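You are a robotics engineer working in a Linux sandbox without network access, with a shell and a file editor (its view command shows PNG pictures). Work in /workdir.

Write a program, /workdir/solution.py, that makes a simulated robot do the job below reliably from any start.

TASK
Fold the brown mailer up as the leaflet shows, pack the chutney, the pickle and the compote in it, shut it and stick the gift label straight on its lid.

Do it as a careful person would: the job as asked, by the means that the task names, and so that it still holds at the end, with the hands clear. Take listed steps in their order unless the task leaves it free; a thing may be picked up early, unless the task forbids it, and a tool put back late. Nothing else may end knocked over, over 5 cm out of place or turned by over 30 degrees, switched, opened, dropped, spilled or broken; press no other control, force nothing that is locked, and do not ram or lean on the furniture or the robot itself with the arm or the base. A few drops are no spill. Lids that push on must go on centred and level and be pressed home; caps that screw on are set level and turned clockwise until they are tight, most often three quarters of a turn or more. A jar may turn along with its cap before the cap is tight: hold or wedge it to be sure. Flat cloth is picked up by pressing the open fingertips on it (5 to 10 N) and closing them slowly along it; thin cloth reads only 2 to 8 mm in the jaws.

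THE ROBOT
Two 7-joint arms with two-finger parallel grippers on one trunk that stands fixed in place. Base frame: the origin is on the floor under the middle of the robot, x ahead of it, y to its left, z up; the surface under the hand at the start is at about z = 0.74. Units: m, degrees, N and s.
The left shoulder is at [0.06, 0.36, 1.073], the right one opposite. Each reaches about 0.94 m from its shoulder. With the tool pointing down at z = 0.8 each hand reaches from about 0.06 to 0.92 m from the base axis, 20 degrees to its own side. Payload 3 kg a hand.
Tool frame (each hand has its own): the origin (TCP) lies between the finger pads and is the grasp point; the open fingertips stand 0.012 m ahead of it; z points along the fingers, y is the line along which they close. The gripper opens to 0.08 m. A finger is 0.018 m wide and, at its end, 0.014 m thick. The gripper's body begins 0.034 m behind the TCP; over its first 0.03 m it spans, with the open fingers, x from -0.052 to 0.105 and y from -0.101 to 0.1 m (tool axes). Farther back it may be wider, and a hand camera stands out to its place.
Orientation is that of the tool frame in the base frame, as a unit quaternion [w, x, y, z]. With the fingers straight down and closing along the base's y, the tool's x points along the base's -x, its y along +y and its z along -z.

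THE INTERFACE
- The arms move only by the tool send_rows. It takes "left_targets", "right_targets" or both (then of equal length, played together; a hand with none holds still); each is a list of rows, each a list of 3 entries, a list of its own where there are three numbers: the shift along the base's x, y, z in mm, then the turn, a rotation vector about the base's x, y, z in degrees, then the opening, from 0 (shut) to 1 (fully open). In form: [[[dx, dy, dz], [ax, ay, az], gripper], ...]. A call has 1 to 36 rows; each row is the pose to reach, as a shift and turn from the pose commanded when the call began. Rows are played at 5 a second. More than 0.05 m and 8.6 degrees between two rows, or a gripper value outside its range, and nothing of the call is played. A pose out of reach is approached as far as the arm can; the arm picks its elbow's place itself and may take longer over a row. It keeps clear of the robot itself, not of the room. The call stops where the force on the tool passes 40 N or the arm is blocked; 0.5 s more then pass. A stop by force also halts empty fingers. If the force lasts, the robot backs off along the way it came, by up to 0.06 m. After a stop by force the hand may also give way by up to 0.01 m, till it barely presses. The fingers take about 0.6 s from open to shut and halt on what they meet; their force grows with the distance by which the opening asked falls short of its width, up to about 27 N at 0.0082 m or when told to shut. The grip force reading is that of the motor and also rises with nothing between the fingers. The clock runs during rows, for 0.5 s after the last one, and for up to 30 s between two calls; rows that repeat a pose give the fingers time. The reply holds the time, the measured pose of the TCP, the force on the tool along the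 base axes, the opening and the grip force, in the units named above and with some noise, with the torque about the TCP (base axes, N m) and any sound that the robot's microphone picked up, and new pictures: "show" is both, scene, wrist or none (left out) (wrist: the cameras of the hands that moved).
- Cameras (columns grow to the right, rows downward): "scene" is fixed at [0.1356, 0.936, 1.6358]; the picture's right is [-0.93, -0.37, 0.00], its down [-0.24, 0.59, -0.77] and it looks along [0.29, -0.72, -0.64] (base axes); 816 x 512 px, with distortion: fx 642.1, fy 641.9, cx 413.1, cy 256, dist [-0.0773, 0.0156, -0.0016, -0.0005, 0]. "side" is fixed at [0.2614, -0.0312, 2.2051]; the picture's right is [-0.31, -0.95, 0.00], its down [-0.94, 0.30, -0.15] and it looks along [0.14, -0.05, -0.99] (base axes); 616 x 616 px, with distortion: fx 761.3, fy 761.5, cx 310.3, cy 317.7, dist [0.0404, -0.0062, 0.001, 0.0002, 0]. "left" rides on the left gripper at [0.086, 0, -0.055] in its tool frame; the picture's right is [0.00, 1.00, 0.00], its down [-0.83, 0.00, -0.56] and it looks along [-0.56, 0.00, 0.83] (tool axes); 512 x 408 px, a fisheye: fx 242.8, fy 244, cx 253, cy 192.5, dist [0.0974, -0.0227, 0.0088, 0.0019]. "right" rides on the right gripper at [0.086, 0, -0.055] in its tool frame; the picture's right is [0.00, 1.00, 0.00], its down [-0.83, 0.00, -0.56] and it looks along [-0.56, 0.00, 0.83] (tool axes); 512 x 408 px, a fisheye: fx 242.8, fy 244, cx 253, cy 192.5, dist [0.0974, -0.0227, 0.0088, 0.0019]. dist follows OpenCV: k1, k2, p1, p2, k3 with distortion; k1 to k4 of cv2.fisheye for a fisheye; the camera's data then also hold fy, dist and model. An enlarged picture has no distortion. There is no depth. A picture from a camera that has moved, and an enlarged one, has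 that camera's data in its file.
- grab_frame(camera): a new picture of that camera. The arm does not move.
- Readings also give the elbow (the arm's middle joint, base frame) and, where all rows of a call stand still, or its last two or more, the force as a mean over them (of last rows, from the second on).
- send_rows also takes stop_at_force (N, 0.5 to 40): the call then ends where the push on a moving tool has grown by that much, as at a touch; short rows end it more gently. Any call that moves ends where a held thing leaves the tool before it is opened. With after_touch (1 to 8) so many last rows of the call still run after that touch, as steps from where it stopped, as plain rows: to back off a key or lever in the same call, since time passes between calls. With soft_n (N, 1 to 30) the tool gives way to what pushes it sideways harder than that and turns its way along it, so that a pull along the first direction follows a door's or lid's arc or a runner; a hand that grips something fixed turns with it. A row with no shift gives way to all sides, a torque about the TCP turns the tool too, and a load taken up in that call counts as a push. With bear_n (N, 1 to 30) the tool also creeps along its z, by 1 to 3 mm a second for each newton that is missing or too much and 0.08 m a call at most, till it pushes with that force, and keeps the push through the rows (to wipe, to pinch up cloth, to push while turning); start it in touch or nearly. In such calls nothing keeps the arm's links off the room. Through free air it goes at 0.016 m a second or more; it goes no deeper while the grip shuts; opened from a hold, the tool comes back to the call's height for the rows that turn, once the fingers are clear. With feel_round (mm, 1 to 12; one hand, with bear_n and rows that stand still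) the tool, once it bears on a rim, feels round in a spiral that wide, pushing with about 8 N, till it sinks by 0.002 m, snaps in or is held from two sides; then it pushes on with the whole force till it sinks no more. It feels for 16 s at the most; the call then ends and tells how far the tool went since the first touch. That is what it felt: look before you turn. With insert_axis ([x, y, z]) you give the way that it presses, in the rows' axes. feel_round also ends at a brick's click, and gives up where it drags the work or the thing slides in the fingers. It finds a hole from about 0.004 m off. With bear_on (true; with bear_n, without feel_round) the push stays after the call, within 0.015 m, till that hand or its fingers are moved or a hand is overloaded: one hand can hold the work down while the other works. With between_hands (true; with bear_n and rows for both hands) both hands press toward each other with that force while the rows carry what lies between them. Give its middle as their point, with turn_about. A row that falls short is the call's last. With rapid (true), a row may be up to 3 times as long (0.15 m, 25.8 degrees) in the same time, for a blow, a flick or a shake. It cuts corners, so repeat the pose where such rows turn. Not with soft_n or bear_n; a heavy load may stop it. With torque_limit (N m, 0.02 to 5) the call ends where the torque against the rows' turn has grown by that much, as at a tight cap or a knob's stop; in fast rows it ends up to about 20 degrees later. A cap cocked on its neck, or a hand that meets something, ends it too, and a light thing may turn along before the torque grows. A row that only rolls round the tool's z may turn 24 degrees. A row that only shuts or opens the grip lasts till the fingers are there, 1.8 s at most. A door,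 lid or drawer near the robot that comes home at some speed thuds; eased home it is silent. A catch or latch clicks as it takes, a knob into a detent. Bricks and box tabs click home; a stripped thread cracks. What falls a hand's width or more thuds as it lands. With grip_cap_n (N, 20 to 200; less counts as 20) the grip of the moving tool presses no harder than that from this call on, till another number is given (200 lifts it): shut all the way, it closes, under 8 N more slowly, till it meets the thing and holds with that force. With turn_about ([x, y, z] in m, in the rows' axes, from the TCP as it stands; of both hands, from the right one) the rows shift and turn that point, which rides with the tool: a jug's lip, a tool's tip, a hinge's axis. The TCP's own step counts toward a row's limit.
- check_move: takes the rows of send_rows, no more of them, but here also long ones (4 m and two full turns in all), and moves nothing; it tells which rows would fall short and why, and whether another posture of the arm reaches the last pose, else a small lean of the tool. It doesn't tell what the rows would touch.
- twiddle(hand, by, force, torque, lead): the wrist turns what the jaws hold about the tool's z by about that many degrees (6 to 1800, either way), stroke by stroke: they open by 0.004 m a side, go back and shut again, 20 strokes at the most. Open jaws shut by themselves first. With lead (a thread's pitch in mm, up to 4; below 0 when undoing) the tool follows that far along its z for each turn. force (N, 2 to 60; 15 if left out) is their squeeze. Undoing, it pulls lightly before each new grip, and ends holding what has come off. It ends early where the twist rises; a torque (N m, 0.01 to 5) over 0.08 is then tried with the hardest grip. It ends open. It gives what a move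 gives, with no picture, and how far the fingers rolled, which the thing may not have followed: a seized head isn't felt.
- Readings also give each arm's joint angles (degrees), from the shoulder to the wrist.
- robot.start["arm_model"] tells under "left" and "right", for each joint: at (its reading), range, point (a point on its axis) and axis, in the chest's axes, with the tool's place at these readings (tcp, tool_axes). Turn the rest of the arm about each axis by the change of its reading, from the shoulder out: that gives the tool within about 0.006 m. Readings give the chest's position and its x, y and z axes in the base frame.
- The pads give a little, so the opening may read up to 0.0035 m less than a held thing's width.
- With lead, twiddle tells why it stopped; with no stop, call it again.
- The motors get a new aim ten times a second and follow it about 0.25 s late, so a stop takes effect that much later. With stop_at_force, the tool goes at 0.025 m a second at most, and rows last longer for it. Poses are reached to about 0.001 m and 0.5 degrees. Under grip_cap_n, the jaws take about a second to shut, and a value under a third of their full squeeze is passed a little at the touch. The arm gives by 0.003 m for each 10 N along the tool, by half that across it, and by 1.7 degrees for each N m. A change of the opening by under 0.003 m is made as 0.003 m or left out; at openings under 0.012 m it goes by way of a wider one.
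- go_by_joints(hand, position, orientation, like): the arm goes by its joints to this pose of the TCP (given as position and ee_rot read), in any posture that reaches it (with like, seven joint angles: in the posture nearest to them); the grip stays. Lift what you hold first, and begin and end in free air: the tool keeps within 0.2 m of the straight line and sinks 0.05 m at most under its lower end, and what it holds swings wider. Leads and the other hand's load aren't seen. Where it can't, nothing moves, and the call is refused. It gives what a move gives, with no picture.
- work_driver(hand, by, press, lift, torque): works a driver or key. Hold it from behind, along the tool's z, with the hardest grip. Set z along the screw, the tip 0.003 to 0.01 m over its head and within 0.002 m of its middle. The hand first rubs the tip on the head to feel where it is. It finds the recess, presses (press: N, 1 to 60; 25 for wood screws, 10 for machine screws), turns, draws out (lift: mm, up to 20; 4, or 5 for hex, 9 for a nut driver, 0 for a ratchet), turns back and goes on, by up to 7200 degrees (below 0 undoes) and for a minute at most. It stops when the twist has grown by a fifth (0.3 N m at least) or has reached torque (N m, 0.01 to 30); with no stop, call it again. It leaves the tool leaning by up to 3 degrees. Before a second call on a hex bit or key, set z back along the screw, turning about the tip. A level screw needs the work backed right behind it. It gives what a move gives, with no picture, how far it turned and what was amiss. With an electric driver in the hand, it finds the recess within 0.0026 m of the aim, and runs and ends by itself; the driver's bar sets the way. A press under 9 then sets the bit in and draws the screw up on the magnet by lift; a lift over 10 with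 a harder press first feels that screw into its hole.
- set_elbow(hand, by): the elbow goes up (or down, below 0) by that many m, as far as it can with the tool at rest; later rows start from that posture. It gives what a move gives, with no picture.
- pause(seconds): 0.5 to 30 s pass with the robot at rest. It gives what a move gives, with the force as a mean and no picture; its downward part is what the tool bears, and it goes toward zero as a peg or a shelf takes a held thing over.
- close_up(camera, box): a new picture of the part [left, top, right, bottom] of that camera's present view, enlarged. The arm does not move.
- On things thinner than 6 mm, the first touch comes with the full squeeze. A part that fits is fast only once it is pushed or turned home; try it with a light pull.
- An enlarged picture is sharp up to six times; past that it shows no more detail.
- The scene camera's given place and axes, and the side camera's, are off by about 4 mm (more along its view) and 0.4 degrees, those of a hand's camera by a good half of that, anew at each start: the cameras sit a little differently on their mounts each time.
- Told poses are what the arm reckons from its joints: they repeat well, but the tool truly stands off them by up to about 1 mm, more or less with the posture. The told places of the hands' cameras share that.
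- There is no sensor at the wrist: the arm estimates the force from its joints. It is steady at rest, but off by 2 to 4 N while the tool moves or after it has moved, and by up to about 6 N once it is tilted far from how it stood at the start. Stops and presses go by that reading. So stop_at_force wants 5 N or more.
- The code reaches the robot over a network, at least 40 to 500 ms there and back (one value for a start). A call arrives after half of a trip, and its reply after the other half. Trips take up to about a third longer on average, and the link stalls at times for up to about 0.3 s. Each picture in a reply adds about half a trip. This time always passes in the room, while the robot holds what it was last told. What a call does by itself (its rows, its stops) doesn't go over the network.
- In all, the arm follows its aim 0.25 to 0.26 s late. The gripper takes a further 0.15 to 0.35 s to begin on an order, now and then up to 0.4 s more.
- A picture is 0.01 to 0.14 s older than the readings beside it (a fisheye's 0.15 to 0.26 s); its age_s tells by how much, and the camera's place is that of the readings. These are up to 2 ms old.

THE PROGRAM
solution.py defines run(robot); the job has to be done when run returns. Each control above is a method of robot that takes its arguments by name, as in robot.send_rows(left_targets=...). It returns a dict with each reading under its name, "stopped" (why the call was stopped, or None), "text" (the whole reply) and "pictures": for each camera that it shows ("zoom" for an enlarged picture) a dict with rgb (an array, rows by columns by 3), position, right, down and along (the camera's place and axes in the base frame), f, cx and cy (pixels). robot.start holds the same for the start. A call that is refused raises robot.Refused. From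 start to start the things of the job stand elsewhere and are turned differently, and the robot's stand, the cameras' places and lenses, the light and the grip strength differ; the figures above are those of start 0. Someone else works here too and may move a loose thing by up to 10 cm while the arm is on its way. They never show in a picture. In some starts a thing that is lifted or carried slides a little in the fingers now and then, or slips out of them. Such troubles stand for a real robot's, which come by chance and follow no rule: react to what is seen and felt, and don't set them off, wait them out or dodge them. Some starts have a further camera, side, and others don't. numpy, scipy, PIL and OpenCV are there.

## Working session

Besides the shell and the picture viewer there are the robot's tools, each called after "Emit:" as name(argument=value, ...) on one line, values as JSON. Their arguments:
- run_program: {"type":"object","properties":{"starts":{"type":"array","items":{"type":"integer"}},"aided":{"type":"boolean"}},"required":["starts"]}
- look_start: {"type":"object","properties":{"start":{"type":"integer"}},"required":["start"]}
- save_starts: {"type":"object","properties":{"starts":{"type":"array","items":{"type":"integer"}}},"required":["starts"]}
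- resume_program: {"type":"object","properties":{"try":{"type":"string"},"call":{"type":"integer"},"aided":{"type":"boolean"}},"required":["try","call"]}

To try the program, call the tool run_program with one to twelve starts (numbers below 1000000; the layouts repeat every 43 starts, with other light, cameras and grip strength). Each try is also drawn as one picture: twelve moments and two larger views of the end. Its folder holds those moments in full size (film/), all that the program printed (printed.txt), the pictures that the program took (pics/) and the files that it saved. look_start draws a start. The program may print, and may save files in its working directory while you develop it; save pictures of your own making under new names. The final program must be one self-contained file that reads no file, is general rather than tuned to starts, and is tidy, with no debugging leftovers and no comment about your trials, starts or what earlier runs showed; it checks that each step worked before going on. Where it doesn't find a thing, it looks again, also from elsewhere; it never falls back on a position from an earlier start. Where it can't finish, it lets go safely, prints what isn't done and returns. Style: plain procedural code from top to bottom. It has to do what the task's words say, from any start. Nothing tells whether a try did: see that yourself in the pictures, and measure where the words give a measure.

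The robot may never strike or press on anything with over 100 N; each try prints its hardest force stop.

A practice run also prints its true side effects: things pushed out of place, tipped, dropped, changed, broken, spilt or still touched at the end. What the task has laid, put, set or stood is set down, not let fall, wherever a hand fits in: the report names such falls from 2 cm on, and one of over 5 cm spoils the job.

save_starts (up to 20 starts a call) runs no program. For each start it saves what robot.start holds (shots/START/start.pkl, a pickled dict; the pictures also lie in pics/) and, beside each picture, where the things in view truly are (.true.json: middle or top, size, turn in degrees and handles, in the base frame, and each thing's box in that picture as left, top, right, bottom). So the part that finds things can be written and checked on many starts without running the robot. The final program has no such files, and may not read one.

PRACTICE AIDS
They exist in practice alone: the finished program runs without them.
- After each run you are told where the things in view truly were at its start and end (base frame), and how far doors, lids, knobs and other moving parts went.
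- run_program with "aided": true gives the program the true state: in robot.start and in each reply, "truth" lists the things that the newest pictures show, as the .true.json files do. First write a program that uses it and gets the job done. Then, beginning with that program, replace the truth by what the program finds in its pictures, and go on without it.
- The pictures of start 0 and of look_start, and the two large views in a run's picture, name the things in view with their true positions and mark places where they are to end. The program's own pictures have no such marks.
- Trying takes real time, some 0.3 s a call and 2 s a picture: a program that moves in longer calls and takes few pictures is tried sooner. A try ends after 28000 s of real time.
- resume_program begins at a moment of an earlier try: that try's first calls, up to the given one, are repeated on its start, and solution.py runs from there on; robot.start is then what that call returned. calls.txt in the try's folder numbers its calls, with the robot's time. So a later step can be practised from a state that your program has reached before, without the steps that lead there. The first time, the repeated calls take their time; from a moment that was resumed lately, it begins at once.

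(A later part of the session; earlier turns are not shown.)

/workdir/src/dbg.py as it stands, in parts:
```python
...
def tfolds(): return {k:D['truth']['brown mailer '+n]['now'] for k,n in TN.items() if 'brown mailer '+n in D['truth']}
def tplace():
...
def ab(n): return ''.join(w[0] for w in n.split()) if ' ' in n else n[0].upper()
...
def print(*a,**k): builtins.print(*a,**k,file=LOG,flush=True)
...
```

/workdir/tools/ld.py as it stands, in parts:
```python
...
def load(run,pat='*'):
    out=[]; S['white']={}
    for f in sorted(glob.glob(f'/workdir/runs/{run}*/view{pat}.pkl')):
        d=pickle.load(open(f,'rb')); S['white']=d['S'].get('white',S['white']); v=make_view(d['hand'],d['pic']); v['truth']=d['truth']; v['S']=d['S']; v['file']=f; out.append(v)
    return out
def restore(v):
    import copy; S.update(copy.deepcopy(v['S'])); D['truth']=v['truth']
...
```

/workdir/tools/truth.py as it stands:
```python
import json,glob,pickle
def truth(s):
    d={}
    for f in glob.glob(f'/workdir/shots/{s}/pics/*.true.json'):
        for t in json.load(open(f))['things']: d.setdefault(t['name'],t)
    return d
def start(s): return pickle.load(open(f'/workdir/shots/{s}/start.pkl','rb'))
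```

```bash
cd /workdir && cat src/p6_fold.py
```

```text
# ---------------------------------------------------------------- folding the tray

SPLAY = 14  # a held back ear is turned outward this far, which takes the hand's camera out of the front ear's way


def finger_pose(hand, x, y, z, opening, lean=0, finger=1):
    """Put the inner face of the outer (1) or inner (-1) fingertip at a point; y and lean count outward."""
    side = SIDE[hand]
    return pose_at((x, side * y, z), rx(-side * lean) @ DOWN, opening, (0, finger * side * opening / 2, 12))


def underside(angle, length):
    """A point on the underside of a raised flap, outward and upward from its crease."""
    return vec(0, 1.5) + length * along(angle) + 1.5 * along(angle - 90)


def hold_flat(hand):
    """Keep the blank pressed down with both open fingertips; they are set anew if it has moved."""
    side = SIDE[hand]
    y, lean = (160, 18) if S['folds'][hand + ' inner'] > 10 else (215, 12)
    for _ in range(4):
        pose = pose_at((0, side * y, 3), rx(-side * lean) @ rz(-90 * side) @ DOWN, 80)
        if np.linalg.norm(S[hand][0] - pose[0]) < 13:
            press_down(hand, 26)
            return
        hover(OTHER[hand], finger_pose(OTHER[hand], 0, 200, 135, 80, finger=0))
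        hover(hand, pose)
        move(hand, shifted(pose, (0, 0, 7)))
        touch_down(hand, pose, 26)
        observe([OTHER[hand]])
    raise RuntimeError('the blank could not be held down')


def lift_flap(hand, x, crease, length, bite):
    """Raise a flat flap by friction: a pad pushes on its edge and carries that up along its arc."""
    def pad(out, up, lean=3.5):
        return finger_pose(hand, x, crease + out, up, 80, lean)

    hover(hand, pad(length + 8, 7))
    move(hand, pad(length + 8, 7))
    if move(hand, pad(length + 6, 0.2), pad(length - bite, 0.2), speed=25):
        arc = [pad(*((length - bite) * along(angle) + (0, 0.2))) for angle in range(6, 67, 6)]
        move(hand, *arc, pad(*(length * along(66) + 6)), pad(length + 6, length * sin(66), 10))


def bend_flap(hand, x, crease, length, farthest, last_lean, last_opening):
    """Get a finger behind a raised flap and lay the flap over, so that it stays bent."""
    def pad(point, lean=20, opening=80):
        return finger_pose(hand, x, crease + point[0], point[1], opening, lean)

    def over(angle):
        return pad(underside(angle, np.interp(angle, (70, 110), (length - 12, 50))),
                   np.interp(angle, (70, 130), (20, last_lean)), np.interp(angle, (90, 130), (80, last_opening)))

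    hover(hand, pad((length + 10, 9)))
    move(hand, pad((length + 10, 9)))
    scoop = [pad(underside(angle, length) - np.interp(angle, (20, 65), (17, 12)) * along(70))
             for angle in np.arange(20, 66, 7.5)]
    if move(hand, *scoop, *map(over, [*range(75, farthest - 8, 10), farthest - 6, farthest - 3, farthest]), dwell=1):
        move(hand, *map(over, range(farthest - 10, 70, -12)), pad((40, 60)))


def inspect(hand, x, y, **expected):
    """Look down on the mailer from above a point; the folds named should have come to these angles."""
    hover(hand, finger_pose(hand, x, y, 135, 80, finger=0))
    S['folds'].update(expected)
    observe([hand], *expected)


def crease_flaps(hand):
    """Stand this side's ears up and start its inner wall, while the other hand holds the blank."""
    for name, x, crease, length, enough in ((hand + ' back ear', 92, 105, 62, 80),
                                            (hand + ' front ear', -92, 105, 62, 80),
                                            (hand + ' inner', 0, 184.5, 66, 18)):
        for attempt in range(6):
            hold_flat(OTHER[hand])
            if S['folds'][name] < 18:
                lift_flap(hand, x, crease, length, 4 + attempt % 3)
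                inspect(hand, max(x, -40), crease + 40, **{name: 29})
            else:
                bend_flap(hand, x, crease, length, 176, 12, 30)
                inspect(hand, max(x, -40), crease + 60, **{name: 91})
            if S['folds'][name] > enough:
                break
        else:
            raise RuntimeError(f'the {name} flap could not be creased')


def ear_pose(hand, way, wall, lean, opening, away, splay):
    """Pinch pose on an upright ear of the back (way 1) or front (-1) wall, which is raised by `wall`.

    The ear is turned outward about its own crease by `splay`.
    """
    out, up = 50 * along(wall) + 42 * along(wall + 90) + away * along(90 - lean)
    swing = turn(-SIDE[hand] * splay * vec(cos(wall), 0, way * sin(wall)))
    return pose_at(vec(way * 66.5, SIDE[hand] * 105, 1.5) + swing @ vec(way * out, 0, up),
                   swing @ ry(way * lean) @ DOWN, opening, (0, 0, 0))


def raise_wall(hand, name, lean, sweep, keep=False):
    """Pinch the wall's ear and turn with it. Unless told to keep it, ease it back and let go."""
    way, start = (1 if name == 'back' else -1), S['folds'][name]

    def pinch(wall, opening=0, away=0):
        return ear_pose(hand, way, wall, lean - (wall - start), opening, away, keep * SPLAY * (wall - start) / sweep)

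    hover(hand, pinch(start, 40, 35))
    move(hand, pinch(start, 40, 35), pinch(start, 40))
    set_jaws(hand, 0, 4)
    raised = gap(hand) > 1.2 and move(hand, *map(pinch, np.linspace(start, start + sweep, 9)[1:]))
    if raised and keep:
        return True
    if raised:
        move(hand, *map(pinch, np.linspace(start + sweep, 0.565 * (start + sweep) - 6, 5)[1:]))
    set_jaws(hand, 40, 2)
    move(hand, (S[hand][0] - 45 * S[hand][1][:, 2], S[hand][1], 40))
    return False


def crease_front_wall():
    """Bend the front wall up in strokes till it stays high enough for a finger to drag it."""
    for _ in range(5):
        hold_flat('left')
        start = S['folds']['front']
        sweep = min(87 - start, 64)
        raise_wall('right', 'front', sweep - 52, sweep)
        inspect('right', -40, 175, front=0.565 * (start + sweep) - 9)
        if S['folds']['front'] > 33:
            return
    raise RuntimeError('the front wall could not be creased')


def stand_back_wall():
    """Raise the back wall in strokes, as the hand can turn only so far; the last one keeps hold."""
    for _ in range(6):
        hold_flat('right')
        start = S['folds']['back']
        if start < 22:
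            raise_wall('left', 'back', 50 + start / 8, 56)
        elif raise_wall('left', 'back', 56, 95 - start, keep=True):
            S['folds'].update({'back': 91, 'left back ear': 90 - SPLAY})
            return
        hover('left', finger_pose('left', 20, 280, 135, 80, finger=0))
        S['folds']['back'] = 0.565 * (start + 52) - 12
        observe(HANDS, 'back')
    raise RuntimeError('the back wall could not be raised')


def prong_pose(x, z, opening=55):
    """The right hand's fingers lie across the right ears; (x, z) is the front finger's lower inner edge."""
    return pose_at((x, -105, z), rx(78) @ rz(-90) @ DOWN, opening, (-9.5, -opening / 2, 3))


def front_ear_top(wall):
    """Where a finger lying on the front ear's upper corner touches it."""
    def edge(part):
        out, up = (64 - 13.5 * part) * along(wall) + (37.5 + 24.5 * part) * along(wall + 90)
        return vec(-66.5 - out, 1.5 + up)

    return edge(0.32) if wall < 61 else edge(0) + (9, 0)


def hold_both_walls():
    """Drag the front wall up by its ear with one finger; the other finger lands on the back ear."""
    inspect('right', -40, 200, front=S['folds']['front'])
    start = S['folds']['front']
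    above = prong_pose(*front_ear_top(start) + (0, 25))
    go_by_joints('right', shifted(above, (0, -70, 110)), 10)
    move('right', shifted(above, (0, 0, 30)), above)
    move('right', prong_pose(*front_ear_top(start) - (0, 5.5)), speed=30)
    move('right', *(prong_pose(*front_ear_top(wall) - (0, 5.5)) for wall in np.linspace(start, 90, 9)[1:]), speed=60)
    move('right', prong_pose(*front_ear_top(90) + (5, -6.5), 47), dwell=3)
    corner = to_world((66.5, 105, 0))
    move('left', (corner + rz(SPLAY) @ (S['left'][0] - corner), rz(SPLAY) @ S['left'][1], 0), speed=15)
    set_jaws('left', 40)
    move('left', shifted(S['left'], (0, 0, 35)), pose_at((-5, 125, 120), DOWN, 40))
    S['folds']['left back ear'] = 90
    inspect('left', -20, 270, front=91, back=91)
    return min(S['folds']['front'], S['folds']['back']) > 85


def withdraw_prongs():
    move('right', shifted(S['right'], (0, 0, 15), 62), shifted(S['right'], (0, -70, 130), 62))
    go_by_joints('right', finger_pose('right', -20, 270, 170, 80, finger=0),
                 later=finger_pose('right', 0, *side_wall_point(88, 100, 44), 0, -10, 0))


def side_wall_point(outer, inner, length):
    """A point on the inner wall, given the directions of the outer and the inner wall."""
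    return (vec(108.5, 1.5) + 69 * along(outer) + 7 * along(outer + 0.13 * (inner - outer))
            + length * along(inner))


def raise_side_wall(hand):
    """Pinch the upright inner wall and carry it up, which creases the outer wall."""
    def pinch(outer, opening=0):
        lean = np.interp(outer, (0, 40), (4, -10))
        return finger_pose(hand, 0, *side_wall_point(outer, 90 - lean, 44), opening, lean, 0)

    hover(hand, pinch(0, 50))
    move(hand, pinch(0, 50))
    set_jaws(hand, 0, 4)
    if gap(hand) > 1.2:
        move(hand, *map(pinch, [*np.linspace(0, 88, 8)[1:], 75, 60, 45]))
    set_jaws(hand, 50, 2)


def roll_in(hand):
    """With one finger behind the inner wall and one on the ridge, roll the wall over the ears."""
    def behind(outer, inner, length):
        return side_wall_point(outer, inner, length) + 1.5 * along(inner - 90)

    def claw(outer, inner, length):
        point = behind(outer, inner, length)
        span = vec(108.5, 0) + underside(outer, 73) - point
        lean = max(0, np.degrees(np.arcsin(10 / np.linalg.norm(span)) - np.arctan2(span[1], span[0])))
        return finger_pose(hand, 0, *point, span @ along(-lean), lean, -1)

    ready = finger_pose(hand, 0, 195, 100, 66, 40, -1)
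    hover(hand, ready)
    return (move(hand, ready, *(finger_pose(hand, 0, *behind(44, inner, 50), 66, 40, -1)
                                for inner in (100, 115, 130, 146)), claw(48, 148, 48), dwell=2)
            and move(hand, claw(65, 158, 48), claw(80, 170, 48), claw(88, 185, 48))
            and move(hand, claw(90, 205, 46), claw(90, 225, 46), claw(90, 243, 50), speed=60))


def roll_side(hand):
    """Crease the side's inner and outer wall and roll them over the ears."""
    outer, ridge, inner = (hand + ' ' + name for name in ('outer', 'ridge', 'inner'))
    for _ in range(7):
        if S['folds'][outer] <= 30 and S['folds'][inner] <= 50:
            bend_flap(hand, 0, 184.5, 66, 150, 25, 80)
            inspect(hand, -20, 270, **{inner: 72})
        elif S['folds'][outer] <= 30:
            raise_side_wall(hand)
            S['folds'][inner] = 55
            inspect(hand, -20, 270, **{outer: 37})
        elif roll_in(hand):
            S['clicks'] = 0
            return
        else:
            S['folds'].update({ridge: 6, inner: 72})
            inspect(hand, -20, 270, **{outer: 50})
    raise RuntimeError(f'the {hand} wall could not be rolled in')


def latch(hand):
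    """Crease the ridge with the palm, then draw the tabs toward their slots step by step, bearing down after each.

    The palm moves inward as it presses, since the ridge's edge does so too. True once both tabs have clicked.
    """
    def astride(y, z, opening):
        return finger_pose(hand, 0, y, z, opening, finger=0)

    def clicks_home(opening):
        move(hand, astride(116, 27.5, S[hand][2]), *[astride(116, 27.5, opening)] * 4, astride(116, 18, opening),
             speed=12, dwell=12)
        return S['clicks'] > 1

    move(hand, astride(99, 34, 22), astride(100, 34, 18), astride(101, 34, 14), speed=15, dwell=3)
    felt = SIDE[hand] * tip_of(hand)[1] + gap(hand) / 2
    S['place'][1] += SIDE[hand] * (felt - 109.2)  # the outer finger lies on the outer wall
    move(hand, astride(101, 35, 44), dwell=2)
    move(hand, astride(123, 34, 70), astride(123, 29, 70), astride(119, 24, 70), astride(116, 18, 70), speed=15)
    command('pause', seconds=5)
    latched = any(map(clicks_home, (31, 26, 21, 16, 12)))
    if latched:
        move(hand, astride(115, 18, gap(hand) + 12), astride(114, 16, gap(hand) + 12), speed=4, dwell=12)
    move(hand, astride(SIDE[hand] * tip_of(hand)[1], 34, 44), dwell=2)
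    if latched:
        rise(hand, 80)
        S['locked'] += ['front', 'back'] + [f'{hand} {name}' for name in ('outer', 'ridge', 'inner', 'front ear', 'back ear')]
        S['folds'].update(dict.fromkeys(S['locked'], 90))
        inspect(hand, -20, 270)
    return latched


def hold_left_ridge():
    def palm(y, z):
        return pose_at((0, y, z), rx(-12) @ DOWN, 80, (0, -30, -35))

    go_by_joints('left', shifted(palm(130, 200), (-20, 0, 0)), 25, palm(107, 80))
    move('left', palm(107, 130), palm(107, 82))
    move('left', palm(114, 76), speed=25)
    touch_down('left', palm(114, 72), 14)


def crease_blank():
    for hand in HANDS:
        crease_flaps(hand)
    crease_front_wall()


def stand_walls():
    for _ in range(3):
        stand_back_wall()
        if hold_both_walls():
            return
        withdraw_prongs()
        S['folds'].update(front=40, back=38)
        observe(HANDS, 'front', 'back')
    raise RuntimeError('the front and back walls do not stay up')


def fold_left():
    roll_side('left')
    for opening in (54, 58, 62):  # a front wall that is held too far in gets under the ridge
        move('right', shifted(S['right'], (0, 0, 0.5), opening), speed=0.5)
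        if latch('left'):
            break
    else:
        raise RuntimeError('the left wall does not latch')
    withdraw_prongs()
    observe(['right'])


def fold_right():
    hold_left_ridge()
    observe(['right'])
    roll_side('right')
    if not any(latch('right') for _ in range(3)):
        raise RuntimeError('the right wall does not latch')
    move('left', shifted(S['left'], (0, -7, 12)))
    inspect('left', -20, 270)
```

```bash
cd /workdir && cat tools/st.sh tools/sum.sh; cat src/dbg.py; tools/st.sh 113_start148 8 70 220
```

```text
#!/bin/bash
# st.sh run stage n [width]: n log lines from a stage on
grep -v '^  File\|^     \|^    [a-z_]*(.*)$\|^Traceback\|^$\|raise Run\|r=f(' /workdir/runs/$1/log.txt | grep "STAGE $2" -A$3 | sed 's/out of reach, approached as far as the arm can://; s/the force on the tool passed its limit//; s/(the readings.*//; s/; the commanded.*//; s/stopped in //; s/  */ /g; s/\. / /g; s/\.\]/]/g; s/\[ /[/g; s/ [lr]w=[-0-9/]*//g; s/ [lr][bf]e=9[0-9]\(\/[89][0-9]\)\?//g' | cut -c1-${4:-170}
#!/bin/bash
# sum.sh run: events and end results per start
for d in /workdir/runs/$1_*; do echo "=== $(basename $d) lowfits $(grep -c '^   fit' $d/log.txt) latches $(grep -c '] latch' $d/log.txt) holds $(grep -c '] hold_both' $d/log.txt) picks $(grep -c '] pick_jar' $d/log.txt)"; awk '/STOP|SHORT|REFUSED|Error|SOUND/&&!/click/{print; p=1; next} /^== STAGE/{next} p&&/^\[/{print "      -> " $3,$4; p=0}' $d/log.txt | sed 's/out of reach, approached as far as the arm can://; s/the force on the tool passed its limit//; s/(the readings.*//; s/; the commanded.*//; s/stopped in //; s/ (1 is at the shoulder)//; s/the held thing left the tool/LEFT/; s/go_by_joints it found.*//; s/ hand)/)/; s/  */ /g' | cut -c1-110 | tr '\n' ' '; echo; echo "$(grep 'jars_in_box'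 $d/log.txt | tail -1 | sed 's/.*sw \[[^]]*\]//; s/  */ /g') $(grep 'label_on_lid' $d/log.txt | tail -1 | sed 's/.*sw \[[^]]*\]//; s/  */ /g')"; done

# ================================================================ DEV ONLY
import pickle, json, glob, time as _time
np.set_printoptions(precision=1, suppress=True, linewidth=220)
D={'n':0,'truth':{}}
_command=command
def command(name,**k):
    D['n']+=1
    try: r=_command(name,**k)
    except Exception as e: print('  REFUSED',D['n'],name,str(e)[:200]); raise
    if 'truth' in r:
        t=r['truth']; t=t['things'] if isinstance(t,dict) else t; D['truth']={x['name']:x for x in t}
    if name in('send_rows','go_by_joints','pause'):
        for l in r['text'].split('\n'):
            if l.startswith('heard'): print('  SOUND',D['n'],l)
            if 'out of reach' in l: print('  SHORT',D['n'],l[:160])
        if r['stopped']: print('  STOP',D['n'],r['stopped'][:100])
    return r
_make_view=make_view
def make_view(hand,picture):
    v=_make_view(hand,picture); v['n']=D['n']
    pickle.dump({'hand':hand,'pic':picture,'truth':D['truth'],'S':{k:S[k] for k in('place','folds','mount','white')}},open(f"view{D['n']:03d}{hand[0]}.pkl",'wb'))
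    return v
TN={'back':'back wall','front':'front wall','lid':'lid','tuck':'tuck flap'}
for _h in HANDS: TN.update({_h+' back ear':_h+' back ear',_h+' front ear':_h+' front ear',_h+' outer':_h+' outer wall',_h+' ridge':_h+' wall top',_h+' inner':_h+' inner wall',_h+' wing':_h+' lid wing'})
def tfolds(): return {k:D['truth']['brown mailer '+n]['now'] for k,n in TN.items() if 'brown mailer '+n in D['truth']}
def tplace():
    t=D['truth']; A=[];B=[]
    piv={'':(0,0),' back wall':(66.5,0),' front wall':(-66.5,0),' left outer wall':(0,108.4),' right outer wall':(0,-108.4)}
    flat={' lid':(135.4,0),' tuck flap':(265.2,0),' left wall top':(0,177.4),' right wall top':(0,-177.4),' left inner wall':(0,184.2),' right inner wall':(0,-184.2),' left back ear':(101.7,105),' right back ear':(101.7,-105),' left front ear':(-101.7,105),' right front ear':(-101.7,-105),' left lid wing':(198.7,97),' right lid wing':(198.7,-97)}
    for n,p in {**piv,**flat}.items():
        x=t.get('brown mailer'+n)
        if x is None: continue
        q=x.get('pivot',x['centre'])
        if n in flat and q[2]>0.7425: continue
        A.append(p); B.append(np.array(q[:2])*1000)
    m=t.get('brown mailer')
    if len(A)<2 and not m: return None
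    A=np.array(A,float); B=np.array(B); a=A-A.mean(0); b=B-B.mean(0); sn=(a[:,0]*b[:,1]-a[:,1]*b[:,0]).sum(); cs=(a*b).sum()
    if m: sn+=3000*sin(m['yaw']+90); cs+=3000*cos(m['yaw']+90)
    yaw=np.degrees(np.arctan2(sn,cs))
    return np.r_[B.mean(0)-rz(yaw)[:2,:2]@A.mean(0),yaw]
def ab(n): return ''.join(w[0] for w in n.split()) if ' ' in n else n[0].upper()
def elbows(): return [round(swivel(h,arm_chain(h,S['last'][h+'_joint angles'])[2])) for h in HANDS]
def others(tag):
    names=JARS if 'jar' in tag else ('gift label',) if 'label' in tag else ()
    tp=tplace(); tp=S['place'] if tp is None else tp
    return [f"{n[:4]}{to_box(np.array(t['centre'])*1000,tp).round()}"+(f"t{t['tilt']}" if t.get('tilt') else '')+(f" yaw{(t['yaw']-tp[2])%180-90:.0f} z{np.array(t['foot_top_z'])*1000-740}" if n[0]=='g' else '') for n,t in D['truth'].items() if n in names]
def note(tag,*more):
    tp=tplace(); tf=tfolds()
    fs=' '.join(f"{ab(k)}={v:.0f}"+(f"/{tf[k]:.0f}" if k in tf and abs(tf[k]-v)>1.5 else '') for k,v in S['folds'].items() if (abs(v)>1.5 and abs(v-90.5)>2.5) or abs(tf.get(k,v)-v)>2.5)
    print(f"[{D['n']} {S['last']['time_s']:.0f}s] {tag}",*more,'|',S['place'] if tp is None else S['place']-tp,fs,'| F',force('left').round(),force('right').round(),'sw',elbows(),*others(tag))
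import builtins, copy, traceback, functools
LOG=open("log.txt","w") if "OFFLINE" not in globals() else None
def print(*a,**k): builtins.print(*a,**k,file=LOG,flush=True)
def traced(name,extra=lambda r:''):
    f=globals()[name]
    def g(*a,**k):
        r=f(*a,**k); note(name,*[x for x in a if isinstance(x,(str,list,tuple))][:3],extra(r)); return r
    g.__name__=name; globals()[name]=g
_fit=fit_mailer
def fit_mailer(*a,**k):
    r=_fit(*a,**k)
    D['fit']=r[3],r[4]
    if r[4]<0.8: print('   fit',r[3],round(r[4],2),r[0])
    return r
for _n in ('pick_jar','carry_jar','set_jar_down','slide_blank','lift_flap','bend_flap','raise_wall','hold_both_walls','raise_side_wall','roll_in','latch','hold_left_ridge','choose_workplace','shift_tray','jars_in_box','push_jar','clamp_wing','release_wing','straighten_wing','hold_tuck_flap','bend_tuck_flap','lower_lid','spot_label','label_drift','peel_label','lay_label','label_on_lid','press_label'): traced(_n,lambda r:'' if r is None else r)
traced('observe',lambda r:'%d %.2f'%D['fit'])
for _n in globals().get('TRACE',()): traced(_n)
_mb=move_both
def move_both(paths,*a,**k):
    r=_mb(paths,*a,**k)
    if D.get('verbose') or not r:
        tf=tfolds(); print('    mv',D['n'],*[f"{h[0]}{tip_of(h)} g{gap(h):.1f} F{force(h).round()}" for h in paths],' '.join(f'{ab(k)}={v:.0f}' for k,v in tf.items() if abs(v)>1.5 and abs(v-90.5)>2.5))
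    return r
def run(robot):
    first=0
    if robot.start['time_s']>0:
        best=(1e9,)
        for f in sorted(glob.glob('/workdir/runs/*/stage*.pkl')):
            d=pickle.load(open(f,'rb')); l=d['S']['last']
            e=abs(l['time_s']-robot.start['time_s'])*.3+sum(1000*np.linalg.norm(np.subtract(l[h+'_position'],robot.start[h+'_position'])) for h in HANDS)
            if e<=best[0]: best=(e,f,d)
        builtins.print('resume',best[:2]); S.update({'clicks':0,'carrier':None,'shoulder':{'left':vec(60,360),'right':vec(60,-360)},**best[2]['S']},robot=robot,last=robot.start); first=best[2]['i']; D['n']=best[2]['n']
    else: start_up(robot)
    try:
        for i,step in list(enumerate(STEPS))[first:]:
            pickle.dump({'i':i,'n':D['n'],'S':{k:({a:b for a,b in v.items() if a!='pictures'} if k=='last' else v) for k,v in S.items() if k!='robot'}},open(f'stage{i}.pkl','wb'))
            print('== STAGE',i,step.__name__,'after call',D['n']); step()
        builtins.print('DONE')
    except Exception as e:
        print(traceback.format_exc()); builtins.print('FAILED in',step.__name__,repr(e)[:200]); let_go()
    for c in ('scene','side'):
        try: cv2.imwrite(f'end_{c}.png',command('grab_frame',camera=c)['pictures'][c]['rgb'][:,:,::-1])
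        except Exception: pass
    note('end')
def restore_at(robot,run_name,call,keep=None):
    """dev: state for resume_program at any call of a run"""
    ds=[pickle.load(open(f,'rb')) for f in glob.glob(f'/workdir/runs/{run_name}/stage*.pkl')]
    d=max((d for d in ds if d['n']<=call),key=lambda d:d['n']); S.update({'clicks':0,'carrier':None,'shoulder':{'left':vec(60,360),'right':vec(60,-360)},**d['S']},robot=robot,last=robot.start); D['n']=call
    vs=[f for f in sorted(glob.glob(f'/workdir/runs/{run_name}/view*.pkl')) if d['n']<int(f[-8:-5])<=call]
    if vs: S.update(pickle.load(open(vs[-1],'rb'))['S'])
    if d['n']<call:
        for h in HANDS:
            if h!=keep: S[h]=(*measured(h),gap(h))
    command('pause',seconds=0.5)
def tab(hand):
    tf=tfolds(); o,r,i=(tf.get(hand+' '+n,np.nan) for n in('outer','ridge','inner'))
    return (vec(108.5,1.5)+69*along(o)+6.8*along(o+r)+69.3*along(o+r+i)).round(1),o,r,i
def wall_state(tag,hand):
    tp=tplace(); tf=tfolds(); p,R=measured(hand); g=gap(hand); s=SIDE[hand]
    tp=S['place'] if tp is None else tp
    a=to_box(p+R@vec(0,-s*g/2,12),tp); t=tab(hand)
    print(f"  {D['n']} {tag} A y{a[1]*s:.1f} z{a[2]:.1f} g{g:.1f}/{S[hand][2]:.0f} F{force(hand)[1]*s:.0f},{force(hand)[2]:.0f} tab{t[0]} o{t[1]:.1f} r{t[2]:.1f} box{(tp-S['place'])[1]*s:.1f},{(tp-S['place'])[2]:.1f} dy{(to_box(S[hand][0])-to_box(p))[1]*s:.1f} e{tf.get(hand+' front ear',0):.0f},{tf.get(hand+' back ear',0):.0f} H{force(OTHER[hand])[2]:.0f}")
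_mb2=move_both
def move_both(paths,*a,**k):
    r=_mb2(paths,*a,**k)
    if D.get('wall'): wall_state('',D['wall'])
    return r
_c2=command
def command(name,**k):
    r=_c2(name,**k)
    if name=='pause' and D.get('wall'): wall_state('wait',D['wall'])
    return r
== STAGE 8 stick_label after call 448
[457 736s] spot_label | [0.7 0.5 -0.4] lr=90/86 li=90/93 | F [-0 -0 2] [1 -2 1] sw [-11, -7] gift[268 -333 75] yaw8 z[74 76]
[463 742s] label_drift 4.113045631921108 | [0.7 0.5 -0.4] lr=90/86 li=90/93 | F [-1 -1 1] [1 -1 -0] sw [-11, -9] gift[268 -333 75] yaw8 z[74 76]
 STOP 465 row 4 (right hand): at 40 N 
 mv 465 r[230.3 -339 94.4] g0.3 F[1 1 3] lr=86
[471 751s] label_drift nan | [0.7 0.5 -0.4] lr=90/86 li=90/93 | F [-2 -1 2] [-1 -1 -0] sw [-11, -11] gift[293 -330 173]t66 yaw8 z[121 225]
[471 751s] peel_label 20 | [0.7 0.5 -0.4] lr=90/86 li=90/93 | F [-2 -1 2] [-1 -1 -0] sw [-11, -11] gift[293 -330 173]t66 yaw8 z[121 225]
 REFUSED 473 go_by_joints it found no way there; nothing moved
 REFUSED 477 go_by_joints it found no way there; nothing moved
 REFUSED 481 go_by_joints it found no way there; nothing moved
[486 763s] observe ['left'] 245 1.00 | [0.7 0.5 -0.4] lr=90/86 rr=90/87 | F [-1 -0 1] [1 -1 -1] sw [-11, -7]
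 SHORT 488 right hand row 8 (row 8: joint 3, 6, 7 at its end (1 is at the shoulder); short by 0.008 m and 1.0 degrees)
 mv 488 r[-16.1 -19.8 136.1] g0.3 F[1 -2 -1] lr=86 rr=87
 SHORT 490 right hand row 6 (row 6: joint 6, 7 at its end (1 is at the shoulder); short by 0.007 m and 1.0 degrees)
 mv 490 r[-44.8 -19.2 137.8] g14.3 F[1 -2 -3] lr=86 rr=87
[491 773s] lay_label | [0.8 0.4 -0.5] lr=90/86 li=90/93 rr=90/87 | F [-1 -0 2] [0 0 -1] sw [-11, 1] gift[-38 -40 184]t61 yaw-2 z[134 233]
[498 786s] observe ['left'] 307 0.99 | [1.9 0.2 -0.1] lr=90/86 li=90/93 rr=90/87 | F [-1 1 2] [1 0 2] sw [19, 18]
[500 787s] label_on_lid | [1.9 0.2 -0.1] lr=90/86 li=90/93 rr=90/87 | F [-1 0 2] [1 0 2] sw [19, 18] gift[7 -380 279]t90 yaw89 z[215 343]
 ~~~~~~~~~~^^
RuntimeError: the label is not on its feeder
[528 814s] end | [2 0.3 -0.2] lr=90/86 li=90/93 rr=90/87 | F [-1 -1 1] [-0 -0 1] sw [-27, -7]
```

```bash
cd /workdir && ls runs/113_start148 | head -20; ls runs/113_start148/film; sed -n '455,495p' runs/113_start148/calls.txt | cut -c1-220; tools/st.sh 113_start155 8 30 220; cat src/p0_base.py | sed -n 1,75p
```

```text
calls.txt
end_scene.png
end_side.png
film
film.png
log.txt
pics
printed.txt
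solution.py
stage0.pkl
stage1.pkl
stage2.pkl
stage3.pkl
stage4.pkl
stage5.pkl
stage6.pkl
stage7.pkl
stage8.pkl
view000l.pkl
view000r.pkl
00_0s.png
01_36s.png
02_72s.png
03_105s.png
04_152s.png
05_217s.png
06_268s.png
07_376s.png
08_529s.png
09_654s.png
10_768s.png
11_815s.png
455 734.5 s set_elbow
456 735.6 s pause
457 735.6 s grab_frame
458 738.5 s go_by_joints
459 739.2 s send_rows
460 739.3 s check_move
461 740.6 s send_rows
462 741.7 s pause
463 741.8 s grab_frame
464 743.8 s send_rows
465 745.1 s send_rows
466 745.9 s send_rows
467 747.0 s send_rows
468 748.2 s send_rows
469 750.0 s send_rows
470 751.0 s pause
471 751.0 s grab_frame
472 752.8 s send_rows
473 757.0 s send_rows
474 758.8 s send_rows
475 758.8 s check_move
476 759.9 s send_rows
477 760.6 s send_rows
478 760.6 s check_move
479 761.6 s send_rows
480 762.3 s send_rows
481 762.4 s check_move
482 763.4 s pause
483 763.5 s grab_frame
484 765.4 s send_rows
485 767.6 s send_rows
486 769.5 s send_rows
487 771.3 s send_rows
488 772.8 s send_rows
489 774.0 s send_rows
490 775.2 s send_rows
491 780.8 s go_by_joints
492 782.1 s send_rows
493 784.8 s send_rows
494 785.8 s pause
495 785.9 s grab_frame
== STAGE 8 stick_label after call 420
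[428 764s] spot_label | [-0.2 -0.9 -0.2] | F [-1 -0 0] [1 -1 -1] sw [-14, -18] gift[233 -342 75] yaw9 z[74 76]
[435 777s] label_drift 159.22703916106713 | [-0.2 -0.9 -0.2] | F [-0 -2 0] [3 0 3] sw [-14, -29] gift[233 -342 75] yaw9 z[74 76]
[435 777s] peel_label | [-0.2 -0.9 -0.2] | F [-0 -2 0] [3 0 3] sw [-14, -29] gift[233 -342 75] yaw9 z[74 76]
[440 784s] spot_label | [-0.2 -0.9 -0.2] | F [1 -1 1] [2 0 1] sw [-14, -16] gift[233 -342 75] yaw9 z[74 76]
[446 796s] label_drift 159.22703916106713 | [-0.2 -0.9 -0.2] | F [-1 -1 -0] [1 -0 2] sw [-14, -8] gift[233 -342 75] yaw9 z[74 76]
[446 796s] peel_label | [-0.2 -0.9 -0.2] | F [-1 -1 -0] [1 -0 2] sw [-14, -8] gift[233 -342 75] yaw9 z[74 76]
[450 802s] spot_label | [-0.2 -0.9 -0.2] | F [0 -1 0] [-1 -2 0] sw [-14, -15] gift[233 -342 75] yaw9 z[74 76]
[456 808s] label_drift 0.1923836996087084 | [-0.2 -0.9 -0.2] | F [-0 -2 -1] [0 -1 1] sw [-14, -8] gift[233 -342 75] yaw9 z[74 76]
 STOP 458 row 3 (right hand): at 40 N 
 mv 458 r[188.4 -347 76.1] g12.4 F[-0 2 4] lr=88
[464 819s] label_drift nan | [-0.2 -0.9 -0.2] | F [-0 -1 1] [2 1 2] sw [-14, -10] gift[259 -337 174]t66 yaw9 z[123 225]
[464 819s] peel_label 20 | [-0.2 -0.9 -0.2] | F [-0 -1 1] [2 1 2] sw [-14, -10] gift[259 -337 174]t66 yaw9 z[123 225]
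 REFUSED 466 go_by_joints it found no way there; nothing moved
 REFUSED 470 go_by_joints it found no way there; nothing moved
 REFUSED 474 go_by_joints it found no way there; nothing moved
[479 834s] observe ['left'] 244 1.00 | [0 -0.7 -0.3] | F [-2 1 2] [3 -0 2] sw [-14, -8]
 SHORT 481 right hand row 7 (row 7: joint 6, 7 at its end (1 is at the shoulder); short by 0.008 m and 1.0 degrees)
 mv 481 r[-11.2 -19.6 143 ] g0.5 F[3 0 1] rr=88
[484 844s] lay_label | [0 -0.6 -0.2] | F [-1 -0 2] [1 0 -1] sw [-14, 2] gift[22 -21 71]t2 yaw2 z[68 73]
[491 857s] observe ['left'] 265 0.97 | [-0.3 -1.7 0.1] | F [0 2 -0] [2 -0 2] sw [17, 18]
[493 859s] label_on_lid [23.8 -20.8 1.3] | [-0.3 -1.7 0.1] | F [0 1 -1] [2 -0 2] sw [17, 18] gift[22 -21 71]t2 yaw2 z[68 73]
[510 881s] press_label | [-0.3 -1.8 0.1] | F [0 -1 -0] [3 -1 1] sw [15, 18] gift[23 -21 71]t2 yaw2 z[68 73]
[513 884s] observe ['left'] 266 0.97 | [0 -1.8 0.1] | F [-1 -1 -0] [3 -0 1] sw [18, 18]
[515 885s] label_on_lid [24.2 -20.9 1.2] | [0 -1.8 0.1] | F [-1 -1 -0] [3 -0 1] sw [18, 18] gift[23 -21 71]t2 yaw2 z[68 73]
RuntimeError: the label does not sit straight on the lid
[523 893s] end | [0.1 -1.8 0.1] | F [1 -1 0] [0 0 -0] sw [-8, 21]
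"""Fold the mailer, pack three jars in it, shut it and stick the gift label on its lid.

Lengths are in mm and angles in degrees. The box frame has its origin on the table under the
middle of the mailer's base, with x toward the lid and y to the left. A hand's pose is a
tuple (TCP position, rotation matrix, opening) in the robot's base frame.
"""
import re

import cv2
import numpy as np
from scipy.optimize import least_squares
from scipy.spatial.transform import Rotation

TABLE = 740.0
HANDS = ('left', 'right')
SIDE = {'left': 1, 'right': -1}
OTHER = {'left': 'right', 'right': 'left'}
DOWN = np.diag([-1.0, 1.0, -1.0])  # fingers down, closing along y, camera on the robot's side
S = {}  # what the program knows: last readings, commanded poses, the mailer's place and folds


# ---------------------------------------------------------------- geometry

def vec(*values):
    return np.array(values, float)


def sin(angle):
    return np.sin(np.radians(angle))


def cos(angle):
    return np.cos(np.radians(angle))


def along(angle):
    return vec(cos(angle), sin(angle))


def turn(rotation_vector):
    return cv2.Rodrigues(np.radians(np.array(rotation_vector, float)))[0]


def rx(angle):
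    return turn((angle, 0, 0))


def ry(angle):
    return turn((0, angle, 0))


def rz(angle):
    return turn((0, 0, angle))


def turn_between(first, second):
    return np.degrees(Rotation.from_matrix(second @ first.T).as_rotvec())


def to_world(points, place=None):
    x, y, yaw = S['place'] if place is None else place
    return np.array(points, float) @ rz(yaw).T + (x, y, TABLE)


def to_box(points, place=None):
    x, y, yaw = S['place'] if place is None else place
    return (np.array(points, float) - (x, y, TABLE)) @ rz(yaw)


def pose_at(point, rotation=DOWN, opening=0, tip=(0, 0, 12)):
    """The pose that puts the tool's point `tip` on a point of the box frame."""
    rotation = rz(S['place'][2]) @ rotation
    return to_world(point) - rotation @ vec(*tip), rotation, opening
```

```bash
cd /workdir && tools/st.sh 113_start142 4 45 230; cat tools/ld.py; cat src/p2b_things.py
```

```text
== STAGE 4 fold_left after call 250
[254 388s] bend_flap left | [0.3 2.1 -0.2] li=22/71 ri=23 | F [0 0 -1] [1 -1 16] sw [-1, 73]
[257 390s] observe ['left'] left inner 225 0.97 | [0.8 0.8 -0.2] li=74/71 ri=23 | F [0 -0 -1] [1 -1 16] sw [1, 73]
[262 401s] raise_side_wall left | [0.5 0.4 -0.2] lo=0/37 li=74/55 ri=23 | F [-2 0 0] [1 -0 15] sw [-2, 72]
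[265 403s] observe ['left'] left outer 125 0.85 | [-0.2 0.8 -0.5] lo=37 li=55 ri=23 | F [0 -1 0] [2 1 17] sw [3, 72]
[269 413s] roll_in left True | [-0.2 1.2 -0.4] lo=37/90 lr=0/13 li=55/139 ri=23 | F [-0 2 9] [2 1 18] sw [-14, 72]
 SOUND 276 heard: click, click
[282 452s] observe ['left'] 152 0.99 | [0.7 1.1 -0.4] ri=23 | F [-0 -0 -0] [2 2 19] sw [11, 72]
[282 452s] latch left True | [0.7 1.1 -0.4] ri=23 | F [-0 -0 -0] [2 2 19] sw [11, 72]
[288 464s] observe ['right'] 240 0.97 | [1 -0.2 0.1] ri=22 | F [-0 1 1] [1 2 0] sw [11, -1]
== STAGE 5 fold_right after call 288
[295 477s] hold_left_ridge | [0.5 -0.2 0.4] ri=22 | F [-3 0 11] [-0 3 -0] sw [1, -1]
[297 478s] observe ['right'] 240 0.96 | [0.6 -0.1 0.3] ri=21 | F [-3 0 11] [-1 3 -1] sw [1, -1]
 STOP 300 row 12 (left hand): at 40 N 
[303 489s] bend_flap right | [0.9 -18.2 0.5] ri=21/62 | F [-5 6 26] [2 3 -1] sw [1, 2]
[306 492s] observe ['right'] right inner 231 0.94 | [0.3 -0.4 0.5] ri=65/62 | F [-5 5 25] [0 4 -1] sw [1, 0]
 STOP 309 row 1 (right hand): at 41 N 
 mv 310 r[2 -196 56.4] g50.5 F[1 1 -1] lr=88 rbe=88 rfe=88 ri=55
[312 502s] raise_side_wall right | [-0.7 -3.7 0.3] ri=65/62 | F [-2 1 27] [1 3 -2] sw [1, -1]
 fit 82 0.34 [472.8 55.5 2.1]
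[315 504s] observe ['right'] right outer 201 0.91 | [1 0.1 -0.1] ro=2 ri=60/62 | F [-3 0 27] [1 2 -1] sw [1, 0]
[319 513s] raise_side_wall right | [0.7 -1.3 -0.2] ro=2/4 ri=60/54 | F [-1 2 26] [1 5 -2] sw [1, 0]
 fit 10 0.06 [479.8 56.2 2.7]
 fit 55 0.32 [485.2 57.8 6.5]
 fit 91 0.42 [488 30 8.8]
 fit 82 0.44 [488.2 29.3 8.5]
 fit 123 0.63 [478.7 57.6 7.4]
 fit 125 0.65 [478.8 57.2 7.8]
 fit 154 0.53 [476.3 62 6.3]
 fit 146 0.51 [476.3 60.3 6.3]
[330 524s] observe ['right'] right outer 146 0.51 | [8.5 20.8 5.6] ro=46 ri=55/48 | F [-0 4 15] [1 2 0] sw [1, 1]
 STOP 333 row 5 (right hand): at 40 N 
 mv 334 r[4.2 -121 81.2] g49.3 F[2 2 -0] lr=95 li=85 rfe=88 ro=6 rr=6 ri=115
[334 532s] roll_in right False | [9.8 -1.8 4.5] lr=90/95 li=90/85 ro=46/6 rr=0/6 ri=55/115 | F [1 11 34] [2 2 -0] sw [1, -2]
 fit 49 0.24 [477.8 56 7.3]
 fit 86 0.42 [478.2 55.7 6.5]
 fit 64 0.36 [486.5 -10.8 7.3]
 fit 125 0.56 [486.5 -10.8 7.2]
 fit 87 0.36 [478.6 57 7.5]
 fit 81 0.33 [478.7 56.9 7.4]
 fit 39 0.14 [514.6 177.2 -19.2]
 fit 43 0.15 [512.6 177 -19.8]
 ~~~~~~~~~^^^^^^^^^
 ~~~~~~~^^^^^^^^^^^^^^^^^^^^^^^^^^^^^^^
 ~~~~~~~^^^^^^^^^^^^^^^^^^^
RuntimeError: the mailer is lost from sight
import sys,time,glob,pickle; sys.path.insert(0,'/workdir/tools')
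from truth import truth,start
for f in sorted(glob.glob('/workdir/src/p[0-9]*.py')): exec(open(f).read())
OFFLINE=1; _mv=make_view; CW=choose_workplace
exec(open('/workdir/src/dbg.py').read()); make_view=_mv
def load(run,pat='*'):
    out=[]; S['white']={}
    for f in sorted(glob.glob(f'/workdir/runs/{run}*/view{pat}.pkl')):
        d=pickle.load(open(f,'rb')); S['white']=d['S'].get('white',S['white']); v=make_view(d['hand'],d['pic']); v['truth']=d['truth']; v['S']=d['S']; v['file']=f; out.append(v)
    return out
def restore(v):
    import copy; S.update(copy.deepcopy(v['S'])); D['truth']=v['truth']
def draw(v,scale=2,place=None,folds=None):
    im=cv2.resize((v['rgb']-4).clip(0,255).astype(np.uint8)[:,:,::-1],None,fx=scale,fy=scale,interpolation=cv2.INTER_CUBIC)
    place=S['place'] if place is None else place; folds=folds or S['folds']
    for u in model_mask(v,place,folds)[1][2]: cv2.circle(im,tuple(((u+.5)*scale-.5).round().astype(int).tolist()),0,(0,0,255),-1)
    for u in find_edges(v,place,folds,4)[3]: cv2.circle(im,tuple(((u+.5)*scale-.5).round().astype(int).tolist()),1,(0,255,0),-1)
    return im
# ---------------------------------------------------------------- seeing the other things

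JARS = ('chutney', 'pickle', 'compote')
JAR_HEIGHT, JAR_RADIUS = 45, 26
LABEL_HEIGHT, LABEL_LENGTH, LABEL_WIDTH = 75, 114, 76


def disc(radius):
    return cv2.getStructuringElement(cv2.MORPH_ELLIPSE, (2 * int(radius) + 1,) * 2)


def white_patches(view, grid, cell, area):
    """White outlines of about this area on a level grid, and the grid's log colours as shares of white."""
    red, green, blue = np.log(sample(view['rgb'], pixels(view, grid), 4) / view['white']).transpose(2, 0, 1)
    whiteness = cv2.morphologyEx(np.minimum(red + 0.1, 2 * blue - red), cv2.MORPH_CLOSE, disc(3 / cell))
    outlines = [outline for level in (-0.5, -0.7, -0.3, -0.9, -0.1, 0.1, -1.1, 0.3) for outline in
                cv2.findContours((whiteness > level).astype(np.uint8), cv2.RETR_LIST, cv2.CHAIN_APPROX_NONE)[0]
                if abs(cv2.contourArea(outline) * cell ** 2 / area - 1) < 0.4]
    return outlines, red, green, blue


def find_jars(view, centre=(600, 100), half=600, cell=2, height=JAR_HEIGHT):
    """(x, y, hue) of each jar top: a white disc in a coloured ring. Hue 0 is red, 60 yellow."""
    grid = plan_grid(centre, half, cell) + (0, 0, height)
    outlines, red, green, blue = white_patches(view, grid, cell, 1050)
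    directions = along(np.arange(0, 360, 10)).T / cell
    jars = []
    for outline in outlines:
        middle, axes, _ = cv2.fitEllipse(outline)
        place = grid[0, 0, :2] + vec(*middle[::-1]) * cell
        if min(axes) < 0.85 * max(axes) or any(np.linalg.norm(jar[:2] - place) < JAR_RADIUS for jar in jars):
            continue
        top, ring, rim = (np.array([sample(colour, (middle + directions * radius)[None])[0]
                                    for colour in (red, green, blue)]) for radius in (12, 18, 22))
        if (rim[0] - rim[2] > 0.4).mean() > 0.7 and np.median(top[2]) - np.median(rim[2]) > 0.6:
            r, g, b = np.exp(np.median(ring, 1) - np.median(top, 1))
            jars.append(vec(*place, np.degrees(np.arctan2(3 ** 0.5 * (g - b), 2 * r - g - b))))
    return jars


def find_label(view, centre=(600, -100), half=600, cell=2, height=LABEL_HEIGHT):
    """(x, y, yaw) of a white rectangle of the label's size on a darker ground, or None."""
    grid = plan_grid(centre, half, cell) + (0, 0, height)
    outlines, _, _, blue = white_patches(view, grid, cell, LABEL_LENGTH * LABEL_WIDTH)
    for outline in outlines:
        body = cv2.morphologyEx(cv2.fillPoly(np.zeros(blue.shape, np.uint8), [outline], 1), cv2.MORPH_OPEN,
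                                disc(12 / cell))
        if not body.any():
            continue
        (column, row), sides, angle = cv2.minAreaRect(cv2.findNonZero(body))
        around = cv2.dilate(body, disc(14 / cell)) > cv2.dilate(body, disc(6 / cell))
        if (abs(np.sort(sides) * cell - (LABEL_WIDTH, LABEL_LENGTH)).max() < 9
                and np.median(blue[body > 0]) - np.median(blue[around]) > 0.6):
            yaw = (-angle + (90 if sides[0] > sides[1] else 0) + 90) % 180 - 90
            return vec(*(grid[0, 0, :2] + vec(row, column) * cell), yaw)
    return None
```

```bash
cd /workdir && ls runs/113_start142/view3*; cat > /tmp/a.py <<'E'
exec(open('/workdir/tools/ld.py').read())
vs=load('113_start142','3[0-3]*')
ims=[]
for v in vs[:6]:
    restore(v); builtins.print(v['file'][-12:], tplace(), {ab(k):round(x) for k,x in tfolds().items()})
    ims.append(cv2.resize((v['rgb']-4).clip(0,255).astype(np.uint8)[:,:,::-1],None,fx=1,fy=1))
cv2.imwrite('/workdir/view/a.png',np.vstack([np.hstack(ims[:3]),np.hstack(ims[3:6])]))
E
python3 /tmp/a.py
```

```text
runs/113_start142/view306r.pkl
runs/113_start142/view315r.pkl
runs/113_start142/view322r.pkl
runs/113_start142/view324r.pkl
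runs/113_start142/view327r.pkl
runs/113_start142/view330r.pkl
runs/113_start142/view337r.pkl
runs/113_start142/view339r.pkl
runs/113_start142/view342r.pkl
runs/113_start142/view345r.pkl
view306r.pkl [470.2  52.7   3.2] {'B': 89, 'F': 89, 'L': 0, 'lbe': 90, 'lfe': 90, 'lo': 90, 'lr': 88, 'li': 91, 'lw': -1, 'ri': 62}
view315r.pkl [471.3  55.9   3.3] {'B': 89, 'F': 89, 'L': 0, 'lbe': 90, 'lfe': 90, 'lo': 90, 'lr': 88, 'li': 92, 'lw': -1, 'ri': 62}
view322r.pkl [470.1  38.2   2.3] {'F': 89, 'lbe': 90, 'lfe': 90, 'lo': 90, 'lr': 90, 'li': 90, 'lw': -1, 'ro': -6, 'rr': -3, 'ri': 34}
view324r.pkl [470.1  37.9   2.3] {'F': 89, 'lbe': 90, 'lfe': 90, 'lo': 90, 'lr': 90, 'li': 90, 'lw': -1, 'ro': -6, 'rr': -3, 'ri': 34}
view327r.pkl [470.   36.7   2.2] {'B': 89, 'F': 89, 'lbe': 90, 'lfe': 90, 'lo': 90, 'lr': 90, 'li': 90, 'lw': -1, 'rr': -2, 'ri': 48}
view330r.pkl [470.3  36.4   2.3] {'B': 89, 'F': 89, 'lbe': 90, 'lfe': 90, 'lo': 90, 'lr': 90, 'li': 90, 'lw': -1, 'rr': -2, 'ri': 48}
```

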